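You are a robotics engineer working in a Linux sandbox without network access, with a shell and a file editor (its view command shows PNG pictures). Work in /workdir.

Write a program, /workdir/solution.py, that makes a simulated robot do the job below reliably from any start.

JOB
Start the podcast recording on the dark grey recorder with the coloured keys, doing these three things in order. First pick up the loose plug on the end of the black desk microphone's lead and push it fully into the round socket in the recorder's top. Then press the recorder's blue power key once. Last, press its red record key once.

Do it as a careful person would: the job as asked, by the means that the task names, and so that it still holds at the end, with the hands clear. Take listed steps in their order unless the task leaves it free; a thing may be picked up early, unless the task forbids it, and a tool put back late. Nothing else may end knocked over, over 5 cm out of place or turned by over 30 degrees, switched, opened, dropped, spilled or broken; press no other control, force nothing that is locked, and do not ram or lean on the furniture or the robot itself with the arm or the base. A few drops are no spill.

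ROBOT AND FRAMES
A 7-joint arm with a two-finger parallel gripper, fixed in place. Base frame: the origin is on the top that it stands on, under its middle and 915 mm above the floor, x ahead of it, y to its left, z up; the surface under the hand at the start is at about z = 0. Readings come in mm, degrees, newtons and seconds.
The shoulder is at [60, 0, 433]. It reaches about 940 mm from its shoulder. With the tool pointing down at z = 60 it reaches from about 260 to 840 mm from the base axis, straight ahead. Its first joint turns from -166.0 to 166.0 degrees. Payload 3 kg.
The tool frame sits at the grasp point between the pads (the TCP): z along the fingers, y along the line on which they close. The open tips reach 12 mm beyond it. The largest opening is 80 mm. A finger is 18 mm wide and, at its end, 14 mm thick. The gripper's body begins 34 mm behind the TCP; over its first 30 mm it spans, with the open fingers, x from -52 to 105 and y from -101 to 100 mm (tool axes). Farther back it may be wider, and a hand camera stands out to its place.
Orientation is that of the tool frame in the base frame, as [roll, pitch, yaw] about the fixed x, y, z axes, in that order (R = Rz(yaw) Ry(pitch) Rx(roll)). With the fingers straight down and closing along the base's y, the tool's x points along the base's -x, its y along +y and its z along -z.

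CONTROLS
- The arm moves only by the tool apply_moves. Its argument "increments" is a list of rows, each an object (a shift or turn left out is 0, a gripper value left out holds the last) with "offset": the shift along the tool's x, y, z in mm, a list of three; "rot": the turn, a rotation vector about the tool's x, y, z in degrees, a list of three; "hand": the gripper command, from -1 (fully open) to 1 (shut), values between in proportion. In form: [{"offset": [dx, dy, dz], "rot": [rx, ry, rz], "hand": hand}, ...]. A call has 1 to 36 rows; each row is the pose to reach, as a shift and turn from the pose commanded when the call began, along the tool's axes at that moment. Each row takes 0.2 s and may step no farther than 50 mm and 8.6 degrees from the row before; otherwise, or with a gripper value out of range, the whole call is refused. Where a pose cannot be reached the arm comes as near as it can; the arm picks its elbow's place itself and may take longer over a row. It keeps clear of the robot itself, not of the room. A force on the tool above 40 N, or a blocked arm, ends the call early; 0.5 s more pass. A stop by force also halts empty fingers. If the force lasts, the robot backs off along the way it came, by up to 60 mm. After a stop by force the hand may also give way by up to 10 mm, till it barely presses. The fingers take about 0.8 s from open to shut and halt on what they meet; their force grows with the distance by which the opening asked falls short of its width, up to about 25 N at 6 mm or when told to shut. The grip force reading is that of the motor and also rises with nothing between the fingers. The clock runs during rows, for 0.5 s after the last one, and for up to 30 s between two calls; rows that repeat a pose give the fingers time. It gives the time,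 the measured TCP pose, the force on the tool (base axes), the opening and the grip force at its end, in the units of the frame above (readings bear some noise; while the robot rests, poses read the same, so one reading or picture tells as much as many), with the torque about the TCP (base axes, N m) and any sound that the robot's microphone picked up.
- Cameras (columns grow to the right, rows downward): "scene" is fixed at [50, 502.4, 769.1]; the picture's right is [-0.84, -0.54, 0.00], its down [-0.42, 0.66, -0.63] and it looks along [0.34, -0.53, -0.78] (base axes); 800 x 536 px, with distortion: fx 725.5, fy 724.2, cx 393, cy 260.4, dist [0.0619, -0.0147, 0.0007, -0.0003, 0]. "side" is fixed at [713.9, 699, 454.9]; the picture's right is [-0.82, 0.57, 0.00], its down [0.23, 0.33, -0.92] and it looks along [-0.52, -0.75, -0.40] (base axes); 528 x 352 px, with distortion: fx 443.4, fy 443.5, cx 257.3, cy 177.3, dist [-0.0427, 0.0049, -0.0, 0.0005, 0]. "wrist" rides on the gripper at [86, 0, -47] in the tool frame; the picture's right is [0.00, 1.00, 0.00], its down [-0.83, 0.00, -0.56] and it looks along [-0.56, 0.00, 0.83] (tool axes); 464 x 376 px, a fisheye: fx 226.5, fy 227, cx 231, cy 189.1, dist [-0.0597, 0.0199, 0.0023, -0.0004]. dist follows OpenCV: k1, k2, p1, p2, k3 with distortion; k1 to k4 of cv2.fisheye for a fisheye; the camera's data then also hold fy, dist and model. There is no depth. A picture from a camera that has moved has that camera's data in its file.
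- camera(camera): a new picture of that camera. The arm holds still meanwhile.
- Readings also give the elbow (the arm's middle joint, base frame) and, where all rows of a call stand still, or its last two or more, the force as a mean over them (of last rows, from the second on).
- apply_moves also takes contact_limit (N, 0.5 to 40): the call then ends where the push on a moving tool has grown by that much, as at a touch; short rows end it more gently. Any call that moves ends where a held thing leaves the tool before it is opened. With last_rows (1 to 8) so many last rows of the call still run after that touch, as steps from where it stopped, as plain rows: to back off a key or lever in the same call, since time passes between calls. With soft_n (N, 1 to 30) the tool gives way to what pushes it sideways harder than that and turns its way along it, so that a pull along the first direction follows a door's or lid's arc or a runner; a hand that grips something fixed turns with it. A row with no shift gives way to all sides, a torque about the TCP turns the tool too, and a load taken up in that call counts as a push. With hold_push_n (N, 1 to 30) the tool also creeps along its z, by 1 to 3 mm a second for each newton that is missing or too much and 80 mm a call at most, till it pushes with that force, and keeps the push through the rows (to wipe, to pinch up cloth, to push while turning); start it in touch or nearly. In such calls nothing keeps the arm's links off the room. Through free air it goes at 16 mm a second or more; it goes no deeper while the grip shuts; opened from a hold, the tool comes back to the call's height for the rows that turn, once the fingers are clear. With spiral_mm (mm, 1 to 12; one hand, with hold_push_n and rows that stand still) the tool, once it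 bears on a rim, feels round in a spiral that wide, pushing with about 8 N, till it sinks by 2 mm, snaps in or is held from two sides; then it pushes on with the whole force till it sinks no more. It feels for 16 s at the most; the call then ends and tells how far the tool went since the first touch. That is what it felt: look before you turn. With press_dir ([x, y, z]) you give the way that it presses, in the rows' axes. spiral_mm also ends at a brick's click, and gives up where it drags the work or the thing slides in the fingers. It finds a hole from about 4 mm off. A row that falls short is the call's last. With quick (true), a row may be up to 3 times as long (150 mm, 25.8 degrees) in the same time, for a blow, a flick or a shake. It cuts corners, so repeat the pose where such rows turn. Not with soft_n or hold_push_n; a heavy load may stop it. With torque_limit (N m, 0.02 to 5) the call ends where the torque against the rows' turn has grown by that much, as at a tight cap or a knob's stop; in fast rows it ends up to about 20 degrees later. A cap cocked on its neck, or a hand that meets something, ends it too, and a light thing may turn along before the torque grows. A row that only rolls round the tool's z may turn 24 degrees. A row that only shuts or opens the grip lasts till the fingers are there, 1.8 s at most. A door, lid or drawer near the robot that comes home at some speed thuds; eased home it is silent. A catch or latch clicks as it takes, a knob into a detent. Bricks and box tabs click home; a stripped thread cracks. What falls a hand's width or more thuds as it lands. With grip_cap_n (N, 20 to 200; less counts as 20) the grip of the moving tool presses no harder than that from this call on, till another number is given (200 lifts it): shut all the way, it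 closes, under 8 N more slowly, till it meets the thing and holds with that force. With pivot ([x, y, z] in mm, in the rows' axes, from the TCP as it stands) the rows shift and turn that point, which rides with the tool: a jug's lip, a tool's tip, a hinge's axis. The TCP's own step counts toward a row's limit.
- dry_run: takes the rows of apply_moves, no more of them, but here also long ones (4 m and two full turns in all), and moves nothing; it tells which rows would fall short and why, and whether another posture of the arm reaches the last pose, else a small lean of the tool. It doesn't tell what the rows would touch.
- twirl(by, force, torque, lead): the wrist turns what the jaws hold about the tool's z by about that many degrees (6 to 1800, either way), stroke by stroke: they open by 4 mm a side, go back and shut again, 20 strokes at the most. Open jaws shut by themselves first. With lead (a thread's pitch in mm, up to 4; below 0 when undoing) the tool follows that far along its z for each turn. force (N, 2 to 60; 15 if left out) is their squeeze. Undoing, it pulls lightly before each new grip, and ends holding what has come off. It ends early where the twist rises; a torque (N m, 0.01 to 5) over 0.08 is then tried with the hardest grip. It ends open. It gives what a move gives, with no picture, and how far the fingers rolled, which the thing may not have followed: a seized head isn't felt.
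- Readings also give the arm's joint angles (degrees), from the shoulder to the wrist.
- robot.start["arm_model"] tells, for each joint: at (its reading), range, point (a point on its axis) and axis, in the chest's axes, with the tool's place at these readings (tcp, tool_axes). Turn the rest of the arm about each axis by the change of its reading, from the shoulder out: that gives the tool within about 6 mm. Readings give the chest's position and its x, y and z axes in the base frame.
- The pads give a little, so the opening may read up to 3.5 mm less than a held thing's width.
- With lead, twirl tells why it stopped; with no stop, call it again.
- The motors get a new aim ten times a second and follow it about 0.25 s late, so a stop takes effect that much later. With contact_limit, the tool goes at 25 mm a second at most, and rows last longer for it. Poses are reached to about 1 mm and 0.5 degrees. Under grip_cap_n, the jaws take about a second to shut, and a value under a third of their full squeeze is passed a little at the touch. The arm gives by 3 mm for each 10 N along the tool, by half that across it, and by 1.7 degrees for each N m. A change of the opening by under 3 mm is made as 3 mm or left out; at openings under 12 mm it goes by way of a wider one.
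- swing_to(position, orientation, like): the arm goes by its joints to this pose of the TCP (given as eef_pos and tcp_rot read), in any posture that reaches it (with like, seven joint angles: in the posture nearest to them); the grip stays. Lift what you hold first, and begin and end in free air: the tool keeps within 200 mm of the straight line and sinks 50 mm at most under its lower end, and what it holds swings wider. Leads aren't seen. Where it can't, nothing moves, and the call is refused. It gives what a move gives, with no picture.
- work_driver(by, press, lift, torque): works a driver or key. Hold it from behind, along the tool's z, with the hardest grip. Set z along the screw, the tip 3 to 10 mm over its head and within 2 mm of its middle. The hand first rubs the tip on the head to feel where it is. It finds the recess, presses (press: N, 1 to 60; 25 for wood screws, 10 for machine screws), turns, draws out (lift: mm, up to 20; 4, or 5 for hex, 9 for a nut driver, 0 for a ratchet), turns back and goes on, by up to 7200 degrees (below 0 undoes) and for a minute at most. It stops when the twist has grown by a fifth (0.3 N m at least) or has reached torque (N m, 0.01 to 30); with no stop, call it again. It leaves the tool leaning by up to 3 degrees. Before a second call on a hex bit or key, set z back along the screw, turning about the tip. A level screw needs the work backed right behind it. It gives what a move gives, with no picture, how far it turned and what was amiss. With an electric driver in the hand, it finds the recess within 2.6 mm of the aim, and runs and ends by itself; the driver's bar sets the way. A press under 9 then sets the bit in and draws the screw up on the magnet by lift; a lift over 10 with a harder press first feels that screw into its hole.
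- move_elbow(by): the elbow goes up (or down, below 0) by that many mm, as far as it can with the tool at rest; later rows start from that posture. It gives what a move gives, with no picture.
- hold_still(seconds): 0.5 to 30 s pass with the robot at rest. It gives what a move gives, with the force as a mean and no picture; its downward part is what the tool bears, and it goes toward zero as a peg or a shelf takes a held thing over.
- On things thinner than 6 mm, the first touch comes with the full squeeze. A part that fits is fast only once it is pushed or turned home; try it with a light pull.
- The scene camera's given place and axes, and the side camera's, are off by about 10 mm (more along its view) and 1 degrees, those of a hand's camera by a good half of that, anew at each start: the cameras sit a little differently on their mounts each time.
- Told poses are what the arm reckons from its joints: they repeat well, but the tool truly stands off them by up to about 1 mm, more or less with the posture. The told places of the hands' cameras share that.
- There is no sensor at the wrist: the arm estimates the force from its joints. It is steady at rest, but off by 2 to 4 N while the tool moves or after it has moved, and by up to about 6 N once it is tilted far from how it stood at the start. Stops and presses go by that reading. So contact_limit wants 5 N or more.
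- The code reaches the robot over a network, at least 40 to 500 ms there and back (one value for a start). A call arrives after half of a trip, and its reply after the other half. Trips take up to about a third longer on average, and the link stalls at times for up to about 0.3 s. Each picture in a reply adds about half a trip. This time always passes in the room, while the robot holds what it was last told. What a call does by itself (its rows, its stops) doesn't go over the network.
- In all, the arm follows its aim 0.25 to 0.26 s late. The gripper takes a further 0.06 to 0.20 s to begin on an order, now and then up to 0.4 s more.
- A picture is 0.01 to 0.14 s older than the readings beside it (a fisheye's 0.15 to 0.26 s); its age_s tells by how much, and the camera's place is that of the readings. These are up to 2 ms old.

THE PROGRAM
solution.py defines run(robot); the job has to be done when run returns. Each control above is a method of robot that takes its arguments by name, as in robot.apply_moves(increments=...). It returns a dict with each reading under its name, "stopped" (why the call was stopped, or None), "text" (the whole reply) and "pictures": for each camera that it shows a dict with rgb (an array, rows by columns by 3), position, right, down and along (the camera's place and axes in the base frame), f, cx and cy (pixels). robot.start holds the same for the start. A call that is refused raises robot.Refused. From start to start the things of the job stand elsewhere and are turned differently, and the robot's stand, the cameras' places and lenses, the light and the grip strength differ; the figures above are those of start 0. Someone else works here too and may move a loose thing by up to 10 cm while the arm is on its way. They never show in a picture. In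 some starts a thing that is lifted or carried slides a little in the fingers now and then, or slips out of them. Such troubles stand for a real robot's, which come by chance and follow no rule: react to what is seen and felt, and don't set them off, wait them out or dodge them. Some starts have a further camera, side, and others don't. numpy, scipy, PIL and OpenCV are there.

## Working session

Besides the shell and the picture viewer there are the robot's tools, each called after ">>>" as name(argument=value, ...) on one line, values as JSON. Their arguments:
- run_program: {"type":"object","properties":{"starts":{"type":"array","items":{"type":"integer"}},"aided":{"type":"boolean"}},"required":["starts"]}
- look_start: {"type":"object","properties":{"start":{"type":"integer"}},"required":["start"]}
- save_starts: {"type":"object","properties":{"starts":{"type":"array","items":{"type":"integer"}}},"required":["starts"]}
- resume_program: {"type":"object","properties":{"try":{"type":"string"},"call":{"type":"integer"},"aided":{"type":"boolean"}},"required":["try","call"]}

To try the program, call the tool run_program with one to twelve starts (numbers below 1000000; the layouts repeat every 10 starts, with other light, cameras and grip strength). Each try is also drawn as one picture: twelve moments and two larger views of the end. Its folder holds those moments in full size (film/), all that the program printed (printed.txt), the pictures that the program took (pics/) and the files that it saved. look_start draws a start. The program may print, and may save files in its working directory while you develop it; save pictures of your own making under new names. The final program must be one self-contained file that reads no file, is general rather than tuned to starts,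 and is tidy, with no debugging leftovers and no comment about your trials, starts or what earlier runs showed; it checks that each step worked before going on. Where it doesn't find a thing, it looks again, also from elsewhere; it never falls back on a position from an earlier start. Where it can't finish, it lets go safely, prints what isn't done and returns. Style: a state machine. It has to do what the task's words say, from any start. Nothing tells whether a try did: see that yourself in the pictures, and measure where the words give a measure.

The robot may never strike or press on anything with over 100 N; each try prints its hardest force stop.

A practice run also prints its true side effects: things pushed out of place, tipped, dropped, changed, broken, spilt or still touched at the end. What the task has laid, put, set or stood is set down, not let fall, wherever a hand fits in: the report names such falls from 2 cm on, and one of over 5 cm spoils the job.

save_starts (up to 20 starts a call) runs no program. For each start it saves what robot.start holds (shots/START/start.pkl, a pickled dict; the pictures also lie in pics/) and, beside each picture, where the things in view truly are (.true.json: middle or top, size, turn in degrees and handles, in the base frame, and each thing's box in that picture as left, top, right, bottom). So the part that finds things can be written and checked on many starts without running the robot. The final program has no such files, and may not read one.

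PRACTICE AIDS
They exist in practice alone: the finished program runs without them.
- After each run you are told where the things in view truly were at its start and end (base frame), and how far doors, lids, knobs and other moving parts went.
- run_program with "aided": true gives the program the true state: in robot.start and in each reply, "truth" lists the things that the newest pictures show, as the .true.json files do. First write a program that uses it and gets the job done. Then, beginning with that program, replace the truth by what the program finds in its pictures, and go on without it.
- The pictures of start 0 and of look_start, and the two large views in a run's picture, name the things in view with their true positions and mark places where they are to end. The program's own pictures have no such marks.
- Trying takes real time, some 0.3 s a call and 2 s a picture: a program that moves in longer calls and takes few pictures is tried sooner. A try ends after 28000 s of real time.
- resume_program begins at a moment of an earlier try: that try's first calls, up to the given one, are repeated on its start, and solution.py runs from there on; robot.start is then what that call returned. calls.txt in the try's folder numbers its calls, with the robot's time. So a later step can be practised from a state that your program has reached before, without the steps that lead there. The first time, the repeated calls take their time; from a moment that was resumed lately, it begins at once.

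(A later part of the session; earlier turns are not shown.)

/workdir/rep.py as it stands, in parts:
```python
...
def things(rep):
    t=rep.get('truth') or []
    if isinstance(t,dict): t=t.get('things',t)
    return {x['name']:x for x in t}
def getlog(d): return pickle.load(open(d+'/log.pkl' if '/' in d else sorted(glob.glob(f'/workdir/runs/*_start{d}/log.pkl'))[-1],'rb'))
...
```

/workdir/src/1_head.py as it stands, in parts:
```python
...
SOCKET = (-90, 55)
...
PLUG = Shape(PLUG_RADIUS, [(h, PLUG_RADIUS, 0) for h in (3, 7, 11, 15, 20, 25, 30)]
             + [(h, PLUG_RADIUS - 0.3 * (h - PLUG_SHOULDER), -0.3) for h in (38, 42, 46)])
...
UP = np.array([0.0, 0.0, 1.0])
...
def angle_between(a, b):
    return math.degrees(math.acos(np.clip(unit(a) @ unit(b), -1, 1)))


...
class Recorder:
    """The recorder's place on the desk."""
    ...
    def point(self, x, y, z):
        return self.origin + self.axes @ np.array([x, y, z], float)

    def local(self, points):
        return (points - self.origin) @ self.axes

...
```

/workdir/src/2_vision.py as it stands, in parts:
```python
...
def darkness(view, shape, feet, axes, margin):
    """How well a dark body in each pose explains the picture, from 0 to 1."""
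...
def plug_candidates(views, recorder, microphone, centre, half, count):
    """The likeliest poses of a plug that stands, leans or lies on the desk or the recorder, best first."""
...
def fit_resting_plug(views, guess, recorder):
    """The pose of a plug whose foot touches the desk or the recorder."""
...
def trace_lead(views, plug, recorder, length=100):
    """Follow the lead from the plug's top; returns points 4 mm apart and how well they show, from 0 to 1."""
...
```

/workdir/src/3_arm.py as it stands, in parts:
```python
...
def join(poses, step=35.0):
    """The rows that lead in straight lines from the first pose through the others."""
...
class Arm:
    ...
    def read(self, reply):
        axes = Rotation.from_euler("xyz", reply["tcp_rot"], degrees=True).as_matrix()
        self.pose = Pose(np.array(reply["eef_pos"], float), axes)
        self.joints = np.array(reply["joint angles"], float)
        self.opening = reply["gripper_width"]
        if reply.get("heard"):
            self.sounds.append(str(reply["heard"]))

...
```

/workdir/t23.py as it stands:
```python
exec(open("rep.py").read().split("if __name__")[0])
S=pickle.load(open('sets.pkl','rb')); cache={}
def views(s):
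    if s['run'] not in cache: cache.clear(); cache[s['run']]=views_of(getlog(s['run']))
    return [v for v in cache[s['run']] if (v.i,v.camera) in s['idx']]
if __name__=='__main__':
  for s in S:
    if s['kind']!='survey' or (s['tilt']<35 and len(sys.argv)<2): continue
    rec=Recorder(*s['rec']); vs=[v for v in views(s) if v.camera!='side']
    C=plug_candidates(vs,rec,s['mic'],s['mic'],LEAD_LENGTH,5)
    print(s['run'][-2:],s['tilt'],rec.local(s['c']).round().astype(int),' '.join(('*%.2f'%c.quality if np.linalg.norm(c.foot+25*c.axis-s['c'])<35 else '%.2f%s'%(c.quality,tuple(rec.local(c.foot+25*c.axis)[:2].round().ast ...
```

>>> run_program(starts=[52,54,55,57,58,59,60,61,63,66], aided=true)

```text
start 52: the program ran to its end; ended at 113 s after 65 calls; force stops 0; side effects: none; picture: runs/012_start52/film.png
truly, at the start (base frame, mm): microphone plug middle [252.0, 213.0, 25.0], turned 45.0 degrees; podcast recorder middle [467.0, 142.0, 30.0], turned -135.0 degrees; recorder power key middle [387.0, 87.0, 44.0], slid to -0.0 (shut 0.0, open 2.0); record key middle [414.0, 173.0, 44.0], slid to -0.0 (shut 0.0, open 2.0); foam windscreen middle [279.0, -3.0, 212.0], turned -135.0 degrees; lid middle [566.0, -170.0, 210.0], turned -135.0 degrees; erase key middle [443.0, 144.0, 44.0], slid to -0.0 (shut 0.0, open 2.0); shop pomade tin middle [481.0, -212.0, 491.0], turned -135.0 degrees; stop key middle [385.0, 145.0, 44.0], slid to -0.0 (shut 0.0, open 2.0); desk microphone cord middle [350.0, 87.0, 45.0]; shop pomade tin lid middle [481.0, -212.0, 500.0], turned -135.0 degrees; play key middle [357.0, 117.0, 44.0], slid to -0.0 (shut 0.0, open 2.0); radio fader middle [455.0, 217.0, 51.0], slid to 0.0 (shut 0.0, open 70.0); desk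 microphone middle [279.0, -3.0, 108.0], turned -135.0 degrees; bench disinfectant jar lid middle [467.0, -254.0, 256.0], turned -135.0 degrees; desk fader middle [486.0, 249.0, 51.0], slid to 0.0 (shut 0.0, open 70.0)
truly, at the end (base frame, mm): microphone plug middle [568.0, 165.0, 71.0], turned -49.0 degrees; podcast recorder middle [467.0, 141.0, 30.0], turned -135.0 degrees; recorder power key middle [387.0, 87.0, 44.0], slid to -0.0 (shut 0.0, open 2.0); record key middle [414.0, 173.0, 44.0], slid to -0.0 (shut 0.0, open 2.0); radio fader middle [455.0, 217.0, 51.0], slid to 0.0 (shut 0.0, open 70.0); erase key middle [443.0, 144.0, 44.0], slid to -0.0 (shut 0.0, open 2.0); stop key middle [385.0, 145.0, 44.0], slid to -0.0 (shut 0.0, open 2.0); play key middle [357.0, 117.0, 44.0], slid to -0.0 (shut 0.0, open 2.0); desk fader middle [486.0, 249.0, 51.0], slid to 0.0 (shut 0.0, open 70.0); foam windscreen middle [279.0, -2.0, 212.0], turned -133.0 degrees; desk microphone cord middle [472.0, 51.0, 55.0]; desk microphone middle [279.0, -2.0, 108.0], turned -133.0 degrees; lid middle [566.0, -170.0, 210.0], turned -135.0 degrees; podcast recorder cord middle [643.0, -31.0, 20.0]; water bottle middle [566.0, -170.0, 107.0], turned -135.0 degrees; tool cabinet top drawer middle [273.0, 144.0, -150.0], slid to 0.0 (shut 0.0, open 430.0)
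truly, parts that move: recorder power key slides from 0 (shut) to 2 (open) mm: -0 at the start, -0 to -0 on the way, -0 at the end; record key slides from 0 (shut) to 2 (open) mm: -0 at the start, -0 to -0 on the way, -0 at the end; erase key slides from 0 (shut) to 2 (open) mm: -0 at the start, -0 to -0 on the way, -0 at the end; stop key slides from 0 (shut) to 2 (open) mm: -0 at the start, -0 to -0 on the way, -0 at the end; play key slides from 0 (shut) to 2 (open) mm: -0 at the start, -0 to -0 on the way, -0 at the end; radio fader slides from 0 (shut) to 70 (open) mm: 0 at the start, 0 to 0 on the way, 0 at the end; desk fader slides from 0 (shut) to 70 (open) mm: 0 at the start, 0 to 0 on the way, 0 at the end; tool cabinet top drawer slides from 0 (shut) to 430 (open) mm: 0 at the start, 0 to 0 on the way, 0 at the end
The microphone is plugged in, and the power key and the record key have each been pressed once.

start 54: the program ran to its end; ended at 143 s after 76 calls; force stops 0; side effects: none; picture: runs/012_start54/film.png
truly, at the start (base frame, mm): microphone plug middle [288.0, 227.0, 25.0], turned 51.0 degrees; podcast recorder middle [502.0, 106.0, 30.0], turned -135.0 degrees; recorder power key middle [422.0, 52.0, 44.0], slid to -0.0 (shut 0.0, open 2.0); record key middle [449.0, 138.0, 44.0], slid to -0.0 (shut 0.0, open 2.0); foam windscreen middle [315.0, -39.0, 212.0], turned -135.0 degrees; bench disinfectant jar lid middle [502.0, -290.0, 256.0], turned -135.0 degrees; shop pomade tin middle [516.0, -247.0, 491.0], turned -135.0 degrees; shop pomade tin lid middle [516.0, -247.0, 500.0], turned -135.0 degrees; lid middle [601.0, -205.0, 210.0], turned -135.0 degrees; desk microphone middle [315.0, -39.0, 108.0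], turned -135.0 degrees; bench disinfectant jar middle [502.0, -290.0, 118.0], turned -135.0 degrees; disinfectant refill bottle middle [636.0, -141.0, 576.0], turned -135.0 degrees; water bottle middle [601.0, -205.0, 107.0], turned -135.0 degrees; desk microphone cord middle [371.0, 76.0, 44.0]; play key middle [392.0, 81.0, 44.0], slid to -0.0 (shut 0.0, open 2.0); glass middle [364.0, -237.0, 46.0], turned -135.0 degrees
truly, at the end (base frame, mm): microphone plug middle [605.0, 131.0, 70.0], turned -53.0 degrees; podcast recorder middle [502.0, 106.0, 30.0], turned -135.0 degrees; recorder power key middle [422.0, 52.0, 44.0], slid to -0.0 (shut 0.0, open 2.0); record key middle [449.0, 138.0, 44.0], slid to -0.0 (shut 0.0, open 2.0); radio fader middle [490.0, 182.0, 51.0], slid to 0.0 (shut 0.0, open 70.0); erase key middle [479.0, 108.0, 44.0], slid to -0.0 (shut 0.0, open 2.0); stop key middle [421.0, 110.0, 44.0], slid to -0.0 (shut 0.0, open 2.0); play key middle [392.0, 81.0, 44.0], slid to -0.0 (shut 0.0, open 2.0); desk microphone cord middle [485.0, 29.0, 56.0]; desk fader middle [522.0, 214.0, 51.0], slid to 0.0 (shut 0.0, open 70.0); foam windscreen middle [315.0, -39.0, 212.0], turned -135.0 degrees; desk microphone middle [315.0, -39.0, 108.0], turned -135.0 degrees; lid middle [601.0, -205.0, 210.0], turned -135.0 degrees; podcast recorder cord middle [679.0, -66.0, 20.0]; water bottle middle [601.0, -205.0, 107.0], turned -135.0 degrees; tool cabinet top drawer middle [308.0, 109.0, -150.0], slid to 0.0 (shut 0.0, open 430.0)
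truly, parts that move: recorder power key slides from 0 (shut) to 2 (open) mm: -0 at the start, -0 to -0 on the way, -0 at the end; record key slides from 0 (shut) to 2 (open) mm: -0 at the start, -0 to -0 on the way, -0 at the end; play key slides from 0 (shut) to 2 (open) mm: -0 at the start, -0 to -0 on the way, -0 at the end; radio fader slides from 0 (shut) to 70 (open) mm: 0 at the start, 0 to 0 on the way, 0 at the end; desk fader slides from 0 (shut) to 70 (open) mm: 0 at the start, 0 to 0 on the way, 0 at the end; stop key slides from 0 (shut) to 2 (open) mm: -0 at the start, -0 to -0 on the way, -0 at the end; erase key slides from 0 (shut) to 2 (open) mm: -0 at the start, -0 to -0 on the way, -0 at the end; tool cabinet top drawer slides from 0 (shut) to 430 (open) mm: 0 at the start, 0 to 0 on the way, 0 at the end
The microphone is plugged in, and the power key and the record key have each been pressed once.

start 55: the program ran to its end; ended at 117 s after 65 calls; force stops 0; side effects: none; picture: runs/012_start55/film.png
truly, at the start (base frame, mm): microphone plug middle [297.0, 409.0, 25.0], turned 39.0 degrees; podcast recorder middle [643.0, 248.0, 30.0], turned -135.0 degrees; recorder power key middle [564.0, 193.0, 44.0], slid to -0.0 (shut 0.0, open 2.0); record key middle [590.0, 279.0, 44.0], slid to -0.0 (shut 0.0, open 2.0); foam windscreen middle [456.0, 103.0, 212.0], turned -135.0 degrees; green spray bottle trigger middle [284.0, -109.0, 190.0], turned to -0.0 degrees (shut 0.0, open 20.0); bench disinfectant jar lid middle [643.0, -148.0, 256.0], turned -135.0 degrees; neck brush middle [371.0, -124.0, 65.0], turned -135.0 degrees; styling gel jar pump middle [540.0, -250.0, 162.0], slid to -0.0 (shut 0.0,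 open 14.0); glass middle [506.0, -95.0, 46.0], turned -135.0 degrees; desk microphone middle [456.0, 103.0, 108.0], turned -135.0 degrees; bench disinfectant jar middle [643.0, -148.0, 118.0], turned -135.0 degrees; lid middle [742.0, -63.0, 210.0], turned -135.0 degrees; cutting comb middle [364.0, -11.0, 2.0], turned -45.0 degrees; green spray bottle middle [255.0, -95.0, 117.0], turned 155.0 degrees; styling gel jar middle [548.0, -258.0, 69.0], turned -135.0 degrees
truly, at the end (base frame, mm): microphone plug middle [746.0, 273.0, 70.0], turned -36.0 degrees; podcast recorder middle [643.0, 248.0, 30.0], turned -135.0 degrees; recorder power key middle [564.0, 193.0, 44.0], slid to -0.0 (shut 0.0, open 2.0); record key middle [590.0, 279.0, 44.0], slid to -0.0 (shut 0.0, open 2.0); radio fader middle [631.0, 323.0, 51.0], slid to 0.0 (shut 0.0, open 70.0); erase key middle [620.0, 250.0, 44.0], slid to -0.0 (shut 0.0, open 2.0); stop key middle [562.0, 251.0, 44.0], slid to -0.0 (shut 0.0, open 2.0); desk microphone cord middle [586.0, 189.0, 60.0]; play key middle [534.0, 223.0, 44.0], slid to -0.0 (shut 0.0, open 2.0); desk fader middle [663.0, 355.0, 51.0], slid to 0.0 (shut 0.0, open 70.0); foam windscreen middle [456.0, 103.0, 212.0], turned -135.0 degrees; desk microphone middle [456.0, 103.0, 108.0], turned -135.0 degrees; lid middle [742.0, -63.0, 210.0], turned -135.0 degrees; podcast recorder cord middle [820.0, 75.0, 20.0]; water bottle middle [742.0, -63.0, 107.0], turned -135.0 degrees; tool cabinet top drawer middle [450.0, 251.0, -150.0], slid to 0.0 (shut 0.0, open 430.0)
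truly, parts that move: recorder power key slides from 0 (shut) to 2 (open) mm: -0 at the start, -0 to -0 on the way, -0 at the end; record key slides from 0 (shut) to 2 (open) mm: -0 at the start, -0 to -0 on the way, -0 at the end; green spray bottle trigger turns from 0 (shut) to 20 (open) degrees: -0 at the start, -0 to -0 on the way, -0 at the end; styling gel jar pump slides from 0 (shut) to 14 (open) mm: -0 at the start, -0 to -0 on the way, -0 at the end; radio fader slides from 0 (shut) to 70 (open) mm: 0 at the start, 0 to 0 on the way, 0 at the end; stop key slides from 0 (shut) to 2 (open) mm: -0 at the start, -0 to -0 on the way, -0 at the end; desk fader slides from 0 (shut) to 70 (open) mm: 0 at the start, 0 to 0 on the way, 0 at the end; erase key slides from 0 (shut) to 2 (open) mm: -0 at the start, -0 to -0 on the way, -0 at the end
The microphone is plugged in, and the power key and the record key have each been pressed once.

start 57: the program ran to its end; ended at 113 s after 64 calls; force stops 0; side effects: none; picture: runs/012_start57/film.png
truly, at the start (base frame, mm): microphone plug middle [240.0, 165.0, 25.0], turned -167.0 degrees; podcast recorder middle [431.0, 35.0, 30.0], turned -135.0 degrees; recorder power key middle [351.0, -19.0, 44.0], slid to -0.0 (shut 0.0, open 2.0); record key middle [378.0, 67.0, 44.0], slid to -0.0 (shut 0.0, open 2.0); desk fader middle [451.0, 143.0, 51.0], slid to 0.0 (shut 0.0, open 70.0); radio fader middle [419.0, 111.0, 51.0], slid to 0.0 (shut 0.0, open 70.0); erase key middle [408.0, 38.0, 44.0], slid to -0.0 (shut 0.0, open 2.0); stop key middle [350.0, 39.0, 44.0], slid to -0.0 (shut 0.0, open 2.0); foam windscreen middle [244.0, -110.0, 212.0], turned -135.0 degrees; play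 key middle [322.0, 11.0, 44.0], slid to -0.0 (shut 0.0, open 2.0); mirror light switch middle [789.0, -110.0, 285.0], turned to 8.0 degrees (shut -8.0, open 8.0); desk microphone cord middle [277.0, -6.0, 23.0]; desk microphone middle [244.0, -110.0, 108.0], turned -135.0 degrees; lid middle [530.0, -276.0, 210.0], turned -135.0 degrees
truly, at the end (base frame, mm): microphone plug middle [534.0, 60.0, 70.0], turned -148.0 degrees; podcast recorder middle [431.0, 35.0, 30.0], turned -135.0 degrees; recorder power key middle [351.0, -19.0, 44.0], slid to -0.0 (shut 0.0, open 2.0); record key middle [378.0, 67.0, 44.0], slid to -0.0 (shut 0.0, open 2.0); radio fader middle [419.0, 111.0, 51.0], slid to 0.0 (shut 0.0, open 70.0); erase key middle [408.0, 38.0, 44.0], slid to -0.0 (shut 0.0, open 2.0); stop key middle [350.0, 39.0, 44.0], slid to -0.0 (shut 0.0, open 2.0); desk microphone cord middle [401.0, -34.0, 57.0]; play key middle [322.0, 11.0, 44.0], slid to -0.0 (shut 0.0, open 2.0); desk fader middle [451.0, 143.0, 51.0], slid to 0.0 (shut 0.0, open 70.0); foam windscreen middle [244.0, -110.0, 212.0], turned -135.0 degrees; desk microphone middle [244.0, -110.0, 108.0], turned -135.0 degrees; lid middle [530.0, -276.0, 210.0], turned -135.0 degrees; podcast recorder cord middle [608.0, -137.0, 20.0]; water bottle middle [530.0, -276.0, 107.0], turned -135.0 degrees; tool cabinet top drawer middle [237.0, 38.0, -150.0], slid to 0.0 (shut 0.0, open 430.0)
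truly, parts that move: recorder power key slides from 0 (shut) to 2 (open) mm: -0 at the start, -0 to -0 on the way, -0 at the end; record key slides from 0 (shut) to 2 (open) mm: -0 at the start, -0 to -0 on the way, -0 at the end; desk fader slides from 0 (shut) to 70 (open) mm: 0 at the start, 0 to 0 on the way, 0 at the end; radio fader slides from 0 (shut) to 70 (open) mm: 0 at the start, 0 to 0 on the way, 0 at the end; erase key slides from 0 (shut) to 2 (open) mm: -0 at the start, -0 to -0 on the way, -0 at the end; stop key slides from 0 (shut) to 2 (open) mm: -0 at the start, -0 to -0 on the way, -0 at the end; play key slides from 0 (shut) to 2 (open) mm: -0 at the start, -0 to -0 on the way, -0 at the end; mirror light switch turns from -8 (shut) to 8 (open) degrees: 8 at the start, 8 to 8 on the way, 8 at the end
The microphone is plugged in, and the power key and the record key have each been pressed once.

start 58: the program ran to its end; ended at 184 s after 101 calls; force stops 0; side effects: none; picture: runs/012_start58/film.png
truly, at the start (base frame, mm): microphone plug middle [64.0, 460.0, 25.0], turned -1.0 degrees; podcast recorder middle [230.0, 330.0, 30.0], turned -90.0 degrees; recorder power key middle [212.0, 235.0, 44.0], slid to -0.0 (shut 0.0, open 2.0); record key middle [170.0, 315.0, 44.0], slid to -0.0 (shut 0.0, open 2.0); desk fader middle [168.0, 420.0, 51.0], slid to 0.0 (shut 0.0, open 70.0); radio fader middle [168.0, 375.0, 51.0], slid to 0.0 (shut 0.0, open 70.0)
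truly, at the end (base frame, mm): microphone plug middle [285.0, 420.0, 70.0], turned 3.0 degrees; podcast recorder middle [230.0, 330.0, 30.0], turned -90.0 degrees; recorder power key middle [212.0, 235.0, 44.0], slid to -0.0 (shut 0.0, open 2.0); record key middle [170.0, 315.0, 44.0], slid to -0.0 (shut 0.0, open 2.0); radio fader middle [168.0, 375.0, 51.0], slid to 0.0 (shut 0.0, open 70.0); erase key middle [212.0, 315.0, 44.0], slid to -0.0 (shut 0.0, open 2.0); stop key middle [170.0, 275.0, 44.0], slid to -0.0 (shut 0.0, open 2.0); play key middle [170.0, 235.0, 44.0], slid to -0.0 (shut 0.0, open 2.0); desk fader middle [168.0, 420.0, 51.0], slid to 0.0 (shut 0.0, open 70.0); foam windscreen middle [197.0, 101.0, 212.0], turned -81.0 degrees; desk microphone cord middle [338.0, 275.0, 46.0]; desk microphone middle [197.0, 101.0, 108.0], turned -81.0 degrees; lid middle [520.0, 180.0, 210.0], turned -90.0 degrees; podcast recorder cord middle [477.0, 333.0, 20.0]; water bottle middle [520.0, 180.0, 107.0], turned -90.0 degrees; tool cabinet top drawer middle [91.0, 195.0, -150.0], slid to 0.0 (shut 0.0, open 430.0)
truly, parts that move: recorder power key slides from 0 (shut) to 2 (open) mm: -0 at the start, -0 to -0 on the way, -0 at the end; record key slides from 0 (shut) to 2 (open) mm: -0 at the start, -0 to -0 on the way, -0 at the end; desk fader slides from 0 (shut) to 70 (open) mm: 0 at the start, 0 to 0 on the way, 0 at the end; radio fader slides from 0 (shut) to 70 (open) mm: 0 at the start, 0 to 0 on the way, 0 at the end; stop key slides from 0 (shut) to 2 (open) mm: -0 at the start, -0 to -0 on the way, -0 at the end; erase key slides from 0 (shut) to 2 (open) mm: -0 at the start, -0 to -0 on the way, -0 at the end; play key slides from 0 (shut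) to 2 (open) mm: -0 at the start, -0 to -0 on the way, -0 at the end; tool cabinet top drawer slides from 0 (shut) to 430 (open) mm: 0 at the start, 0 to 0 on the way, 0 at the end
The microphone is plugged in, and the power key and the record key have each been pressed once.

start 59: the program ran to its end; ended at 113 s after 57 calls; force stops 0; side effects: none; picture: runs/012_start59/film.png
truly, at the start (base frame, mm): microphone plug middle [476.0, 99.0, 68.0], turned -166.0 degrees; podcast recorder middle [431.0, 35.0, 30.0], turned -135.0 degrees; recorder power key middle [351.0, -19.0, 44.0], slid to -0.0 (shut 0.0, open 2.0); record key middle [378.0, 67.0, 44.0], slid to -0.0 (shut 0.0, open 2.0); foam windscreen middle [244.0, -110.0, 212.0], turned -135.0 degrees; lid middle [530.0, -276.0, 210.0], turned -135.0 degrees; bench disinfectant jar lid middle [431.0, -361.0, 256.0], turned -135.0 degrees; desk microphone middle [244.0, -110.0, 108.0], turned -135.0 degrees; desk microphone cord middle [406.0, -64.0, 55.0]; shop pomade tin lid middle [446.0, -318.0, 500.0], turned -135.0 degrees; water bottle middle [530.0, -276.0, 107.0], turned -135.0 degrees; bench disinfectant jar middle [431.0, -361.0, 118.0], turned -135.0 degrees; play key middle [322.0, 11.0, 44.0], slid to -0.0 (shut 0.0, open 2.0); disinfectant refill bottle middle [566.0, -212.0, 576.0], turned -135.0 degrees; erase key middle [408.0, 38.0, 44.0], slid to -0.0 (shut 0.0, open 2.0); stop key middle [350.0, 39.0, 44.0], slid to -0.0 (shut 0.0, open 2.0)
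truly, at the end (base frame, mm): microphone plug middle [534.0, 60.0, 70.0], turned -127.0 degrees; podcast recorder middle [431.0, 35.0, 30.0], turned -135.0 degrees; recorder power key middle [351.0, -19.0, 44.0], slid to -0.0 (shut 0.0, open 2.0); record key middle [378.0, 67.0, 44.0], slid to -0.0 (shut 0.0, open 2.0); radio fader middle [419.0, 111.0, 51.0], slid to 0.0 (shut 0.0, open 70.0); erase key middle [408.0, 38.0, 44.0], slid to -0.0 (shut 0.0, open 2.0); stop key middle [350.0, 39.0, 44.0], slid to -0.0 (shut 0.0, open 2.0); play key middle [322.0, 11.0, 44.0], slid to -0.0 (shut 0.0, open 2.0); desk fader middle [451.0, 143.0, 51.0], slid to 0.0 (shut 0.0, open 70.0); foam windscreen middle [244.0, -110.0, 212.0], turned -135.0 degrees; desk microphone cord middle [440.0, -92.0, 44.0]; desk microphone middle [244.0, -110.0, 108.0], turned -135.0 degrees; lid middle [530.0, -276.0, 210.0], turned -135.0 degrees; podcast recorder cord middle [608.0, -137.0, 20.0]; water bottle middle [530.0, -276.0, 107.0], turned -135.0 degrees; podcast recorder plug middle [699.0, -204.0, 130.0], turned -135.0 degrees
truly, parts that move: recorder power key slides from 0 (shut) to 2 (open) mm: -0 at the start, -0 to -0 on the way, -0 at the end; record key slides from 0 (shut) to 2 (open) mm: -0 at the start, -0 to -0 on the way, -0 at the end; play key slides from 0 (shut) to 2 (open) mm: -0 at the start, -0 to -0 on the way, -0 at the end; erase key slides from 0 (shut) to 2 (open) mm: -0 at the start, -0 to -0 on the way, -0 at the end; stop key slides from 0 (shut) to 2 (open) mm: -0 at the start, -0 to -0 on the way, -0 at the end; radio fader slides from 0 (shut) to 70 (open) mm: 0 at the start, 0 to 0 on the way, 0 at the end; desk fader slides from 0 (shut)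 to 70 (open) mm: 0 at the start, 0 to 0 on the way, 0 at the end; mirror light switch turns from -8 (shut) to 8 (open) degrees: 8 at the start, 8 to 8 on the way, 8 at the end
The microphone is plugged in, and the power key and the record key have each been pressed once.

start 60: the program ran to its end; ended at 114 s after 63 calls; force stops 0; side effects: none; picture: runs/012_start60/film.png
truly, at the start (base frame, mm): microphone plug middle [283.0, 266.0, 25.0], turned 177.0 degrees; podcast recorder middle [467.0, 142.0, 30.0], turned -135.0 degrees; recorder power key middle [387.0, 87.0, 44.0], slid to -0.0 (shut 0.0, open 2.0); record key middle [414.0, 173.0, 44.0], slid to -0.0 (shut 0.0, open 2.0); foam windscreen middle [279.0, -3.0, 212.0], turned -135.0 degrees; lid middle [566.0, -170.0, 210.0], turned -135.0 degrees; erase key middle [443.0, 144.0, 44.0], slid to -0.0 (shut 0.0, open 2.0); stop key middle [385.0, 145.0, 44.0], slid to -0.0 (shut 0.0, open 2.0); radio fader middle [455.0, 217.0, 51.0], slid to 0.0 (shut 0.0, open 70.0); play key middle [357.0, 117.0, 44.0], slid to -0.0 (shut 0.0, open 2.0); desk microphone middle [279.0, -3.0, 108.0], turned -135.0 degrees; bench disinfectant jar lid middle [467.0, -254.0, 256.0], turned -135.0 degrees; desk fader middle [486.0, 249.0, 51.0], slid to 0.0 (shut 0.0, open 70.0); mirror light switch middle [825.0, -4.0, 285.0], turned to 8.0 degrees (shut -8.0, open 8.0); podcast recorder plug middle [734.0, -98.0, 130.0], turned -135.0 degrees; desk microphone cord middle [313.0, 100.0, 23.0]
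truly, at the end (base frame, mm): microphone plug middle [569.0, 166.0, 70.0], turned -143.0 degrees; podcast recorder middle [467.0, 141.0, 30.0], turned -135.0 degrees; recorder power key middle [387.0, 87.0, 44.0], slid to -0.0 (shut 0.0, open 2.0); record key middle [414.0, 173.0, 44.0], slid to -0.0 (shut 0.0, open 2.0); radio fader middle [455.0, 217.0, 51.0], slid to 0.0 (shut 0.0, open 70.0); erase key middle [443.0, 144.0, 44.0], slid to -0.0 (shut 0.0, open 2.0); stop key middle [385.0, 145.0, 44.0], slid to -0.0 (shut 0.0, open 2.0); desk microphone cord middle [437.0, 68.0, 59.0]; play key middle [357.0, 117.0, 44.0], slid to -0.0 (shut 0.0, open 2.0); desk fader middle [486.0, 249.0, 51.0], slid to 0.0 (shut 0.0, open 70.0); foam windscreen middle [279.0, -3.0, 212.0], turned -135.0 degrees; desk microphone middle [279.0, -3.0, 108.0], turned -135.0 degrees; lid middle [566.0, -170.0, 210.0], turned -135.0 degrees; podcast recorder cord middle [643.0, -31.0, 20.0]; water bottle middle [566.0, -170.0, 107.0], turned -135.0 degrees; tool cabinet top drawer middle [273.0, 144.0, -150.0], slid to 0.0 (shut 0.0, open 430.0)
truly, parts that move: recorder power key slides from 0 (shut) to 2 (open) mm: -0 at the start, -0 to -0 on the way, -0 at the end; record key slides from 0 (shut) to 2 (open) mm: -0 at the start, -0 to -0 on the way, -0 at the end; erase key slides from 0 (shut) to 2 (open) mm: -0 at the start, -0 to -0 on the way, -0 at the end; stop key slides from 0 (shut) to 2 (open) mm: -0 at the start, -0 to -0 on the way, -0 at the end; radio fader slides from 0 (shut) to 70 (open) mm: 0 at the start, 0 to 0 on the way, 0 at the end; play key slides from 0 (shut) to 2 (open) mm: -0 at the start, -0 to -0 on the way, -0 at the end; desk fader slides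 from 0 (shut) to 70 (open) mm: 0 at the start, 0 to 0 on the way, 0 at the end; mirror light switch turns from -8 (shut) to 8 (open) degrees: 8 at the start, 8 to 8 on the way, 8 at the end
The microphone is plugged in, and the power key and the record key have each been pressed once.

start 61: the program ran to its end; ended at 112 s after 64 calls; force stops 0; side effects: none; picture: runs/012_start61/film.png
truly, at the start (base frame, mm): microphone plug middle [255.0, 250.0, 26.0], turned -165.0 degrees; podcast recorder middle [502.0, 106.0, 30.0], turned -135.0 degrees; recorder power key middle [422.0, 52.0, 44.0], slid to -0.0 (shut 0.0, open 2.0); record key middle [449.0, 138.0, 44.0], slid to -0.0 (shut 0.0, open 2.0); foam windscreen middle [315.0, -39.0, 212.0], turned -135.0 degrees; bench disinfectant jar lid middle [502.0, -290.0, 256.0], turned -135.0 degrees; desk microphone middle [315.0, -39.0, 108.0], turned -135.0 degrees; lid middle [601.0, -205.0, 210.0], turned -135.0 degrees; bench disinfectant jar middle [502.0, -290.0, 118.0], turned -135.0 degrees; glass middle [364.0, -237.0, 46.0], turned -135.0 degrees; water bottle middle [601.0, -205.0, 107.0], turned -135.0 degrees; green spray bottle trigger middle [143.0, -250.0, 190.0], turned to -0.0 degrees (shut 0.0, open 20.0); play key middle [392.0, 81.0, 44.0], slid to -0.0 (shut 0.0, open 2.0); neck brush middle [230.0, -265.0, 65.0], turned -135.0 degrees; styling gel jar pump middle [399.0, -391.0, 162.0], slid to -0.0 (shut 0.0, open 14.0); stop key middle [421.0, 110.0, 44.0], slid to -0.0 (shut 0.0, open 2.0)
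truly, at the end (base frame, mm): microphone plug middle [605.0, 131.0, 70.0], turned -155.0 degrees; podcast recorder middle [502.0, 106.0, 30.0], turned -135.0 degrees; recorder power key middle [422.0, 52.0, 44.0], slid to -0.0 (shut 0.0, open 2.0); record key middle [449.0, 138.0, 44.0], slid to -0.0 (shut 0.0, open 2.0); radio fader middle [490.0, 182.0, 51.0], slid to 0.0 (shut 0.0, open 70.0); erase key middle [479.0, 108.0, 44.0], slid to -0.0 (shut 0.0, open 2.0); stop key middle [421.0, 110.0, 44.0], slid to -0.0 (shut 0.0, open 2.0); play key middle [392.0, 81.0, 44.0], slid to -0.0 (shut 0.0, open 2.0); desk fader middle [522.0, 214.0, 51.0], slid to 0.0 (shut 0.0, open 70.0); desk microphone cord middle [489.0, 17.0, 60.0]; foam windscreen middle [315.0, -39.0, 212.0], turned -135.0 degrees; desk microphone middle [315.0, -39.0, 108.0], turned -135.0 degrees; lid middle [601.0, -205.0, 210.0], turned -135.0 degrees; podcast recorder cord middle [679.0, -67.0, 20.0]; water bottle middle [601.0, -205.0, 107.0], turned -135.0 degrees; tool cabinet top drawer middle [308.0, 109.0, -150.0], slid to 0.0 (shut 0.0, open 430.0)
truly, parts that move: recorder power key slides from 0 (shut) to 2 (open) mm: -0 at the start, -0 to -0 on the way, -0 at the end; record key slides from 0 (shut) to 2 (open) mm: -0 at the start, -0 to -0 on the way, -0 at the end; green spray bottle trigger turns from 0 (shut) to 20 (open) degrees: -0 at the start, -0 to -0 on the way, -0 at the end; play key slides from 0 (shut) to 2 (open) mm: -0 at the start, -0 to -0 on the way, -0 at the end; styling gel jar pump slides from 0 (shut) to 14 (open) mm: -0 at the start, -0 to -0 on the way, -0 at the end; stop key slides from 0 (shut) to 2 (open) mm: -0 at the start, -0 to -0 on the way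, -0 at the end; radio fader slides from 0 (shut) to 70 (open) mm: 0 at the start, 0 to 0 on the way, 0 at the end; erase key slides from 0 (shut) to 2 (open) mm: -0 at the start, -0 to -0 on the way, -0 at the end
The microphone is plugged in, and the power key and the record key have each been pressed once.

start 63: the program ran to its end; ended at 129 s after 63 calls; force stops 0; side effects: none; picture: runs/012_start63/film.png
truly, at the start (base frame, mm): microphone plug middle [56.0, 642.0, 27.0], turned 174.0 degrees; podcast recorder middle [280.0, 530.0, 30.0], turned -90.0 degrees; recorder power key middle [262.0, 435.0, 44.0], slid to -0.0 (shut 0.0, open 2.0); record key middle [220.0, 515.0, 44.0], slid to -0.0 (shut 0.0, open 2.0)
truly, at the end (base frame, mm): microphone plug middle [335.0, 620.0, 70.0], turned 163.0 degrees; podcast recorder middle [280.0, 530.0, 30.0], turned -90.0 degrees; recorder power key middle [262.0, 435.0, 44.0], slid to -0.0 (shut 0.0, open 2.0); record key middle [220.0, 515.0, 44.0], slid to -0.0 (shut 0.0, open 2.0); radio fader middle [218.0, 575.0, 51.0], slid to 0.0 (shut 0.0, open 70.0); erase key middle [262.0, 515.0, 44.0], slid to -0.0 (shut 0.0, open 2.0); stop key middle [220.0, 475.0, 44.0], slid to -0.0 (shut 0.0, open 2.0); play key middle [220.0, 435.0, 44.0], slid to -0.0 (shut 0.0, open 2.0); desk fader middle [218.0, 620.0, 51.0], slid to 0.0 (shut 0.0, open 70.0); foam windscreen middle [250.0, 295.0, 212.0], turned -90.0 degrees; desk microphone cord middle [384.0, 457.0, 77.0]; desk microphone middle [250.0, 295.0, 108.0], turned -90.0 degrees; lid middle [570.0, 380.0, 210.0], turned -90.0 degrees; podcast recorder cord middle [527.0, 533.0, 20.0]; water bottle middle [570.0,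 380.0, 107.0], turned -90.0 degrees; tool cabinet top drawer middle [141.0, 395.0, -150.0], slid to 0.0 (shut 0.0, open 430.0)
truly, parts that move: recorder power key slides from 0 (shut) to 2 (open) mm: -0 at the start, -0 to -0 on the way, -0 at the end; record key slides from 0 (shut) to 2 (open) mm: -0 at the start, -0 to -0 on the way, -0 at the end; radio fader slides from 0 (shut) to 70 (open) mm: 0 at the start, 0 to 0 on the way, 0 at the end; desk fader slides from 0 (shut) to 70 (open) mm: 0 at the start, 0 to 0 on the way, 0 at the end; stop key slides from 0 (shut) to 2 (open) mm: -0 at the start, -0 to -0 on the way, -0 at the end; erase key slides from 0 (shut) to 2 (open) mm: -0 at the start, -0 to -0 on the way, -0 at the end; play key slides from 0 (shut) to 2 (open) mm: -0 at the start, -0 to -0 on the way, -0 at the end; tool cabinet top drawer slides from 0 (shut) to 430 (open) mm: 0 at the start, 0 to 0 on the way, 0 at the end
The microphone is plugged in, and the power key and the record key have each been pressed once.

start 66: the program ran to its end; ended at 122 s after 67 calls; force stops 0; side effects: none; picture: runs/012_start66/film.png
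truly, at the start (base frame, mm): microphone plug middle [336.0, 211.0, 25.0], turned 69.0 degrees; podcast recorder middle [431.0, 35.0, 30.0], turned -135.0 degrees; recorder power key middle [351.0, -19.0, 44.0], slid to -0.0 (shut 0.0, open 2.0); record key middle [378.0, 67.0, 44.0], slid to -0.0 (shut 0.0, open 2.0); desk fader middle [451.0, 143.0, 51.0], slid to 0.0 (shut 0.0, open 70.0); radio fader middle [419.0, 111.0, 51.0], slid to 0.0 (shut 0.0, open 70.0); erase key middle [408.0, 38.0, 44.0], slid to -0.0 (shut 0.0, open 2.0); stop key middle [350.0, 39.0, 44.0], slid to -0.0 (shut 0.0, open 2.0); desk microphone cord middle [341.0, 17.0, 52.0]; play key middle [322.0, 11.0, 44.0], slid to -0.0 (shut 0.0, open 2.0)
truly, at the end (base frame, mm): microphone plug middle [534.0, 60.0, 70.0], turned 20.0 degrees; podcast recorder middle [431.0, 35.0, 30.0], turned -135.0 degrees; recorder power key middle [351.0, -19.0, 44.0], slid to -0.0 (shut 0.0, open 2.0); record key middle [378.0, 67.0, 44.0], slid to -0.0 (shut 0.0, open 2.0); radio fader middle [419.0, 111.0, 51.0], slid to 0.0 (shut 0.0, open 70.0); erase key middle [408.0, 38.0, 44.0], slid to -0.0 (shut 0.0, open 2.0); stop key middle [350.0, 39.0, 44.0], slid to -0.0 (shut 0.0, open 2.0); play key middle [322.0, 11.0, 44.0], slid to -0.0 (shut 0.0, open 2.0); desk microphone cord middle [434.0, -62.0, 77.0]; desk fader middle [451.0, 143.0, 51.0], slid to 0.0 (shut 0.0, open 70.0); foam windscreen middle [244.0, -110.0, 212.0], turned -135.0 degrees; desk microphone middle [244.0, -110.0, 108.0], turned -135.0 degrees; lid middle [530.0, -276.0, 210.0], turned -135.0 degrees; podcast recorder cord middle [608.0, -137.0, 20.0]; water bottle middle [530.0, -276.0, 107.0], turned -135.0 degrees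; tool cabinet top drawer middle [237.0, 38.0, -150.0], slid to 0.0 (shut 0.0, open 430.0)
truly, parts that move: recorder power key slides from 0 (shut) to 2 (open) mm: -0 at the start, -0 to -0 on the way, -0 at the end; record key slides from 0 (shut) to 2 (open) mm: -0 at the start, -0 to -0 on the way, -0 at the end; desk fader slides from 0 (shut) to 70 (open) mm: 0 at the start, 0 to 0 on the way, 0 at the end; radio fader slides from 0 (shut) to 70 (open) mm: 0 at the start, 0 to 0 on the way, 0 at the end; erase key slides from 0 (shut) to 2 (open) mm: -0 at the start, -0 to -0 on the way, -0 at the end; stop key slides from 0 (shut) to 2 (open) mm: -0 at the start, -0 to -0 on the way, -0 at the end; play key slides from 0 (shut) to 2 (open) mm: -0 at the start, -0 to -0 on the way, -0 at the end; tool cabinet top drawer slides from 0 (shut) to 430 (open) mm: 0 at the start, 0 to 0 on the way, 0 at the end
The microphone is plugged in, and the power key and the record key have each been pressed once.
```

```bash
cd /workdir; cp -r src src_v3; python3 sm.py 52 54 55 57 58 59 60 61 63 66 | sed 's/find_recorder survey find //; s/release check power\[click\] record\[click\] finish/OK/'
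```

```text
52 inspect[q0.93 at[ 101 -203   25] tilt0/1 err[ 1.2 -0.6 -1. ]] grasp[pitch5 head132] lift[pitch2 foot[-8.5 -0.  34.9] q0.83 err[-2.2  0.1  1.1] tilt2/4] carry aim[pitch7 foot[-11.    0.   35.1] q0.95 err[-2.1  0.2  2.2] tilt8/7] insert[z46 tilt5 snap] OK
54 inspect[q0.98 at[  66 -236   25] tilt0/1 err[-0.2  0.4  0.2]] grasp[pitch5 head177] lift[pitch3 foot[-7.6  0.7 36.1] q0.96 err[-1.6  1.2  0.5] tilt2/3] carry aim[pitch3 foot[-7.6  0.7 36.1] q0.96 err[-1.4  0.4  0.4] tilt4/3] aim[pitch3 foot[-7.3  0.7 35.9] q1.00 err[-0.8  0.1  0.8] tilt4/3] insert[z45 tilt1 snap] release check power check power[click] record[click] finish
55 inspect[q0.86 at[ 132 -359   25] tilt3/4 err[0.5 0.4 0.2]] grasp[pitch15 head139] lift[pitch15 foot[-11.9   0.7  33.1] q0.95 err[-2.9  0.4  1.2] tilt3/3] carry aim[pitch15 foot[-11.8   0.6  33.2] q0.95 err[-3.   0.9  1.4] tilt16/15] insert[z45 tilt1 snap] OK
57 inspect[q0.85 at[  43 -227   25] tilt0/0 err[ 0.5 -0.3  0.7]] grasp[pitch25 head-27] lift[pitch20 foot[-14.7  -0.4  31.7] q0.70 err[-2.1  0.2 -0.7] tilt0/5] carry aim[pitch25 foot[-15.1  -0.5  31.8] q0.85 err[-1.6 -0.   0.5] tilt25/25] insert[z45 tilt1 snap] OK
58 inspect[q0.88 at[-129 -166   25] tilt3/5 err[-1.   0.1  1.3]] grasp[pitch15 head83] lift[pitch22 foot[-15.2   1.1  31.2] q0.29 err[ 19.1   0.5 -32.4] tilt6/8] recover[at[-111 -171  125] tilt7] survey[thud] find inspect[q0.84 at[-130 -200   26] tilt11/12 err[-0.3  0.3  1.3]] grasp[pitch15 head83] lift[pitch13 foot[-10.    0.9  33.3] q1.00 err[-1.4  0.1  0.6] tilt11/11] carry aim[pitch14 foot[-5.9  1.5 32.1] q0.46 err[ 3.1  0.7 -0.9] tilt14/14] insert[z45 tilt1 snap] OK
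59 inspect[q0.87 at[-76 -13  68] tilt0/1 err[ 0.4 -0.1  0.3]] grasp[pitch15 head-49] lift[pitch15 foot[-9.3  0.1 33.2] q0.75 err[-1.2 -0.7  0.5] tilt1/1] carry aim[pitch15 foot[-10.4   0.4  34.3] q0.96 err[-2.5  0.   1.6] tilt16/15] insert[z45 tilt0 snap] OK
60 inspect[q0.85 at[  42 -217   25] tilt0/1 err[-0.6  1.   0.3]] grasp[pitch15 head-39] lift[pitch11 foot[-9.3  0.3 33.4] q0.82 err[-3.   0.9  1.5] tilt2/4] carry aim[pitch11 foot[-7.9  1.2 34.6] q0.77 err[-0.3  1.5 -1.6] tilt18/11] insert[z45 tilt0 snap] OK
61 inspect[q0.88 at[  73 -276   26] tilt4/4 err[-0.5  0.4 -0. ]] grasp[pitch15 head-20] lift[pitch21 foot[-9.6  0.6 32.7] q0.92 err[0.4 0.2 1.1] tilt4/9] carry aim[pitch22 foot[-11.5   0.8  33.4] q1.00 err[-0.1 -0.1 -1.1] tilt22/22] insert[z45 tilt1 snap] OK
63 inspect[q0.86 at[-113 -223   27] tilt13/13 err[-1.  -0.1 -0.1]] grasp[pitch15 head70] lift[pitch9 foot[-8.4  0.1 33.9] q0.83 err[-3.3 -0.8  1.1] tilt14/7] carry aim[pitch15 foot[-8.5  0.6 33.9] q0.42 err[-0.6  0.4  1.4] tilt16/15] insert[z45 tilt0 snap] OK
66 inspect[q0.85 at[ -57 -191   25] tilt0/1 err[-0.4  0.2  0. ]] grasp[pitch5 head124] lift[pitch13 foot[-3.1  0.5 32.4] q0.81 err[-1.8  0.4  1.1] tilt9/8] carry aim[pitch10 foot[ 1.3  0.  34.1] q1.00 err[-3.6 -0.3  0.2] tilt9/9] insert[z45 tilt0 snap] OK
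```

```bash
cd /workdir; python3 rep.py calls 58 lift recover | cut -c1-170 | head -5;  python3 rep.py ev 58 45 125 | cut -c1-150 | awk '{k=$NF; if (k!=p || $2=="==") print; p=k}' | cut -c1-140; python3 - <<'EOF'
import sys
exec(open("rep.py").read().split("if __name__")[0])
for s in ('54',):
    L=getlog(s)
    for e in L:
        if e['kind']=='state': print(e['name'],np.round(Recorder(*e['job']['rec'][1:]).point(*SOCKET,0),1)[:2],round(e['job']['rec'][3],2),end='; ')
    print(L[-1]['job']['errors'])
    print([ (e['state'],things(e['reply'])['podcast recorder']['centre'][:2]) for e in L if e['kind']=='camera' and 'podcast recorder' in things(e['reply'])][::4])
EOF
```

```text
40 lift 7 60.0 [72.3, 436.1, 84.3] [-175.1, -14.8, -8.0] F [1.3, 0.6, 1.5] w 4.5   [59.0, 441.0, 39.0] 6
43 recover 8 62.6 [72.6, 435.7, 170.1] [-175.1, -14.8, -8.0] F [1.2, -0.3, 0.2] w 4.5   [59.0, 442.0, 125.0] 7
83 lift 7 120.9 [41.1, 437.0, 84.6] [-172.7, -4.6, -8.0] F [0.8, -1.2, -0.6] w 17.9   [39.0, 438.0, 76.0] 11
45 apply surve [-105 -157  170] h83 [ 5 15  1] q [104  15 -15 148 -39  19 -46] F [0.6, 0.4, 0.9] thud  mic [230. -32.]
58 == survey -> find_plug mic [224. -32.] cands [([-129, -167, 26], 1.0, 0.88)]
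59 == find_plug -> inspect_plug mic [224. -32.] cands [([-132, -200, 25], 1.0, 1.62), ([28, 46, 65], 0.6, 0.75), ([100, -104, 25], 1.0, 0.63
60 swing inspe [-167 -202  170] h4 [ 0 30  0] q [ 93  32   1 113  -1  66   1] F [1.4, -0.9, -0.2]   mic [230. -33.]
72 == inspect_plug -> grasp mic [224. -32.] cands [([28, 46, 65], 0.6, 0.75), ([100, -104, 25], 1.0, 0.63)]
73 apply grasp [-123 -181  170] h65 [0 0 0] q [ 88  16   3 146  -2  18 -62] F [-0.8, 1.0, 2.4]   mic [230. -33.]
82 == grasp -> lift mic [224. -32.] cands [([-130, -200, 27], 1.0, 0.84)]
83 apply lift [-106 -189   85] h83 [7 5 0] q [106  32 -14 146 -22  -4 -57] F [0.8, -1.2, -0.6]   mic [230. -33.]
85 == lift -> carry mic [224. -32.] cands [([-130, -200, 27], 1.0, 0.84)]
86 apply carry [  29 -124  245] h83 [-5  0  0] q [ 82 -18  -1 170  -1  33 -90] F [1.3, 0.5, 0.1]   mic [230. -33.]
88 == carry -> aim mic [224. -32.] cands [([-130, -200, 27], 1.0, 0.84)]
89 apply aim [-16  78 111] h70 [0 0 0] q [  63   25   -5  148   16    8 -118] F [-0.2, 0.4, 0.7]   mic [230. -33.]
91 == aim -> insert mic [224. -32.] cands [([-130, -200, 27], 1.0, 0.84)]
92 apply inser [-92  54 115] h70 [ 0 14  0] q [ 99  32 -30 139   6  13 -93] F [0.1, -0.9, 0.7]   mic [230. -33.]
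94 apply inser [-89  56  78] h70 [ 0 14  0] q [ 94  38 -25 137   6   9 -92] F [0.7, -0.6, 1.8] snap stopped in row 5: it sank and bears agai
95 == insert -> release mic [224. -32.] cands [([-130, -200, 27], 1.0, 0.84)]
96 apply relea [-89  56  78] h70 [ 0 14  0] q [ 94  38 -25 137   6   9 -92] F [0.5, 0.0, 0.9]   mic [230. -33.]
98 == release -> check mic [224. -32.] cands [([-130, -200, 27], 1.0, 0.84)]
99 swing check [-20  -5 188] h-70 [0 0 0] q [ 65   5   0 158  -1  17  45] F [0.9, 0.7, -0.4]   mic [230. -33.]
102 == check -> press_power mic [224. -32.] cands [([-130, -200, 27], 1.0, 0.84)]
103 apply press [-20  -5 188] h-70 [0 0 0] q [ 65   5   0 158  -1  17  45] F [0.8, 0.9, -0.4]   mic [230. -33.]
110 == press_power -> press_record mic [224. -32.] cands [([-130, -200, 27], 1.0, 0.84)]
111 apply press [ 96 -19 170] h-60 [ 0 32  0] q [ 44   7   7 157  14  48   9] F [0.2, 0.5, 0.2]   mic [230. -33.]
117 == press_record -> finish mic [224. -32.] cands [([-130, -200, 27], 1.0, 0.84)]
118 apply finis [ 19 -65 170] h-60 [ 0 12  0] q [ 64   4   7 162  18  24  24] F [0.4, 1.3, 0.2]   mic [230. -33.]
121 == finish -> None mic [224. -32.] cands [([-130, -200, 27], 1.0, 0.84)]
find_recorder [605.7 120.2] 221.63; survey [604.4 131.1] -135.03; find_plug [604.4 131.1] -135.03; inspect_plug [604.4 131.1] -135.03; grasp [604.4 131.1] -135.03; lift [604.4 131.1] -135.03; carry [604.4 131.1] -135.03; aim [603.  133.9] -134.07; aim [603.  133.9] -134.07; insert [603.  133.9] -134.07; release [603.  133.9] -134.07; check [603.  133.9] -134.07; press_power [604.1 130.7] 224.98; check [604.1 130.7] 224.98; press_power [604.1 130.7] 224.98; press_record [604.1 130.7] 224.98; finish [604.1 130.7] 224.98; {'wrist': array([ 0.7, -1.3,  3.9, -0.1, -0.3,  0.1]), 'scene': array([-3.1,  3.3, -3.1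,  0.2, -0. , -0.2])}
[('survey', [502.0, 106.0]), ('survey', [502.0, 106.0]), ('inspect_plug', [502.0, 106.0]), ('lift', [502.0, 106.0]), ('check', [502.0, 106.0]), ('press_power', [502.0, 106.0])]
```

```bash
cd /workdir; python3 mkset.py; cat > t26.py <<'EOF'
exec(open("t23.py").read().split("if __name__=='__main__':\n  for")[0])
for s in S:
    if s['kind']!='inspect_plug' or s['tilt']<35: continue
    rec=Recorder(*s['rec']); vs=views(s); c=vs[1].p+190*vs[1].R[:,2]
    if np.linalg.norm((c-s['c'])[:2])>135: continue
    t=time.process_time(); C=plug_candidates(vs,rec,s['mic'],c,130,6); o=[]
    for g in C:
        p=fit_resting_plug(vs,g,rec); lead,ls=trace_lead(vs,p,rec); dk=np.mean([darkness(v,PLUG,p.foot,p.axis,2) for v in vs]); e=np.linalg.norm(p.foot+25*p.axis-s['c'])
        o.append(('*e%.0f/%.0f'%(e,angle_between(p.axis,UP)) if e<25 else '')+'(%.2f q%.2f d%.2f l%.2f)'%(g.quality,p.quality,dk,ls))
    print(s['run'][-2:],s['i'],s['tilt'],rec.local(s['c']).round().astype(int),'off%.0f'%np.linalg.norm((c-s['c'])[:2]),' '.join(o),'%.0fs'%(time.process_time()-t))
EOF
python3 t26.py
```

```text
85 6
46 77 49 [ -61 -185   24] off4 *e1/49(1.88 q0.98 d0.90 l0.75) (0.65 q0.29 d0.17 l0.32) (0.64 q0.31 d0.23 l0.35) (0.63 q0.26 d0.34 l0.35) (0.55 q0.43 d0.36 l0.36) (0.46 q0.22 d0.21 l0.41) 3s
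50 79 58 [  71 -251   21] off5 *e0/58(1.39 q0.94 d0.89 l0.97) (0.77 q0.32 d0.12 l0.28) (0.13 q0.19 d0.18 l0.27) (0.07 q0.20 d0.38 l0.90) 2s
51 84 90 [-51   0  53] off99 (0.77 q0.33 d0.41 l0.46) *e19/63(0.74 q0.39 d0.58 l0.62) (0.70 q0.28 d0.26 l0.61) (0.40 q0.41 d0.36 l0.77) (0.37 q0.56 d0.37 l0.63) (0.33 q0.27 d0.23 l0.50) 3s
53 78 63 [ -59 -238   20] off3 *e1/63(0.50 q0.93 d0.66 l0.96) (0.44 q0.43 d0.17 l0.47) (0.35 q0.31 d0.28 l0.40) (0.22 q0.22 d0.16 l0.48) (0.17 q0.40 d0.29 l0.33) (0.13 q0.19 d0.17 l0.44) 3s
56 113 90 [-102  111    9] off135 *e2/99(1.25 q0.54 d0.55 l0.69) (0.80 q0.40 d0.35 l0.36) (0.55 q0.32 d0.27 l0.56) (0.54 q0.25 d0.10 l0.63) (0.52 q0.53 d0.44 l0.95) (0.25 q0.28 d0.20 l0.67) 3s
56 128 90 [-102  111    9] off2 (0.67 q0.28 d0.47 l0.46) (0.64 q0.21 d0.10 l0.22) (0.52 q0.23 d0.13 l0.50) (0.51 q0.33 d0.38 l0.63) *e1/91(0.40 q0.69 d0.61 l0.84) (0.39 q0.30 d0.27 l0.88) 3s
56 168 90 [-103  111    9] off3 (0.60 q0.37 d0.22 l0.51) (0.56 q0.30 d0.41 l0.52) (0.48 q0.29 d0.10 l0.66) (0.43 q0.35 d0.35 l0.93) *e1/90(0.35 q0.69 d0.59 l0.81) (0.27 q0.32 d0.30 l0.51) 3s
```

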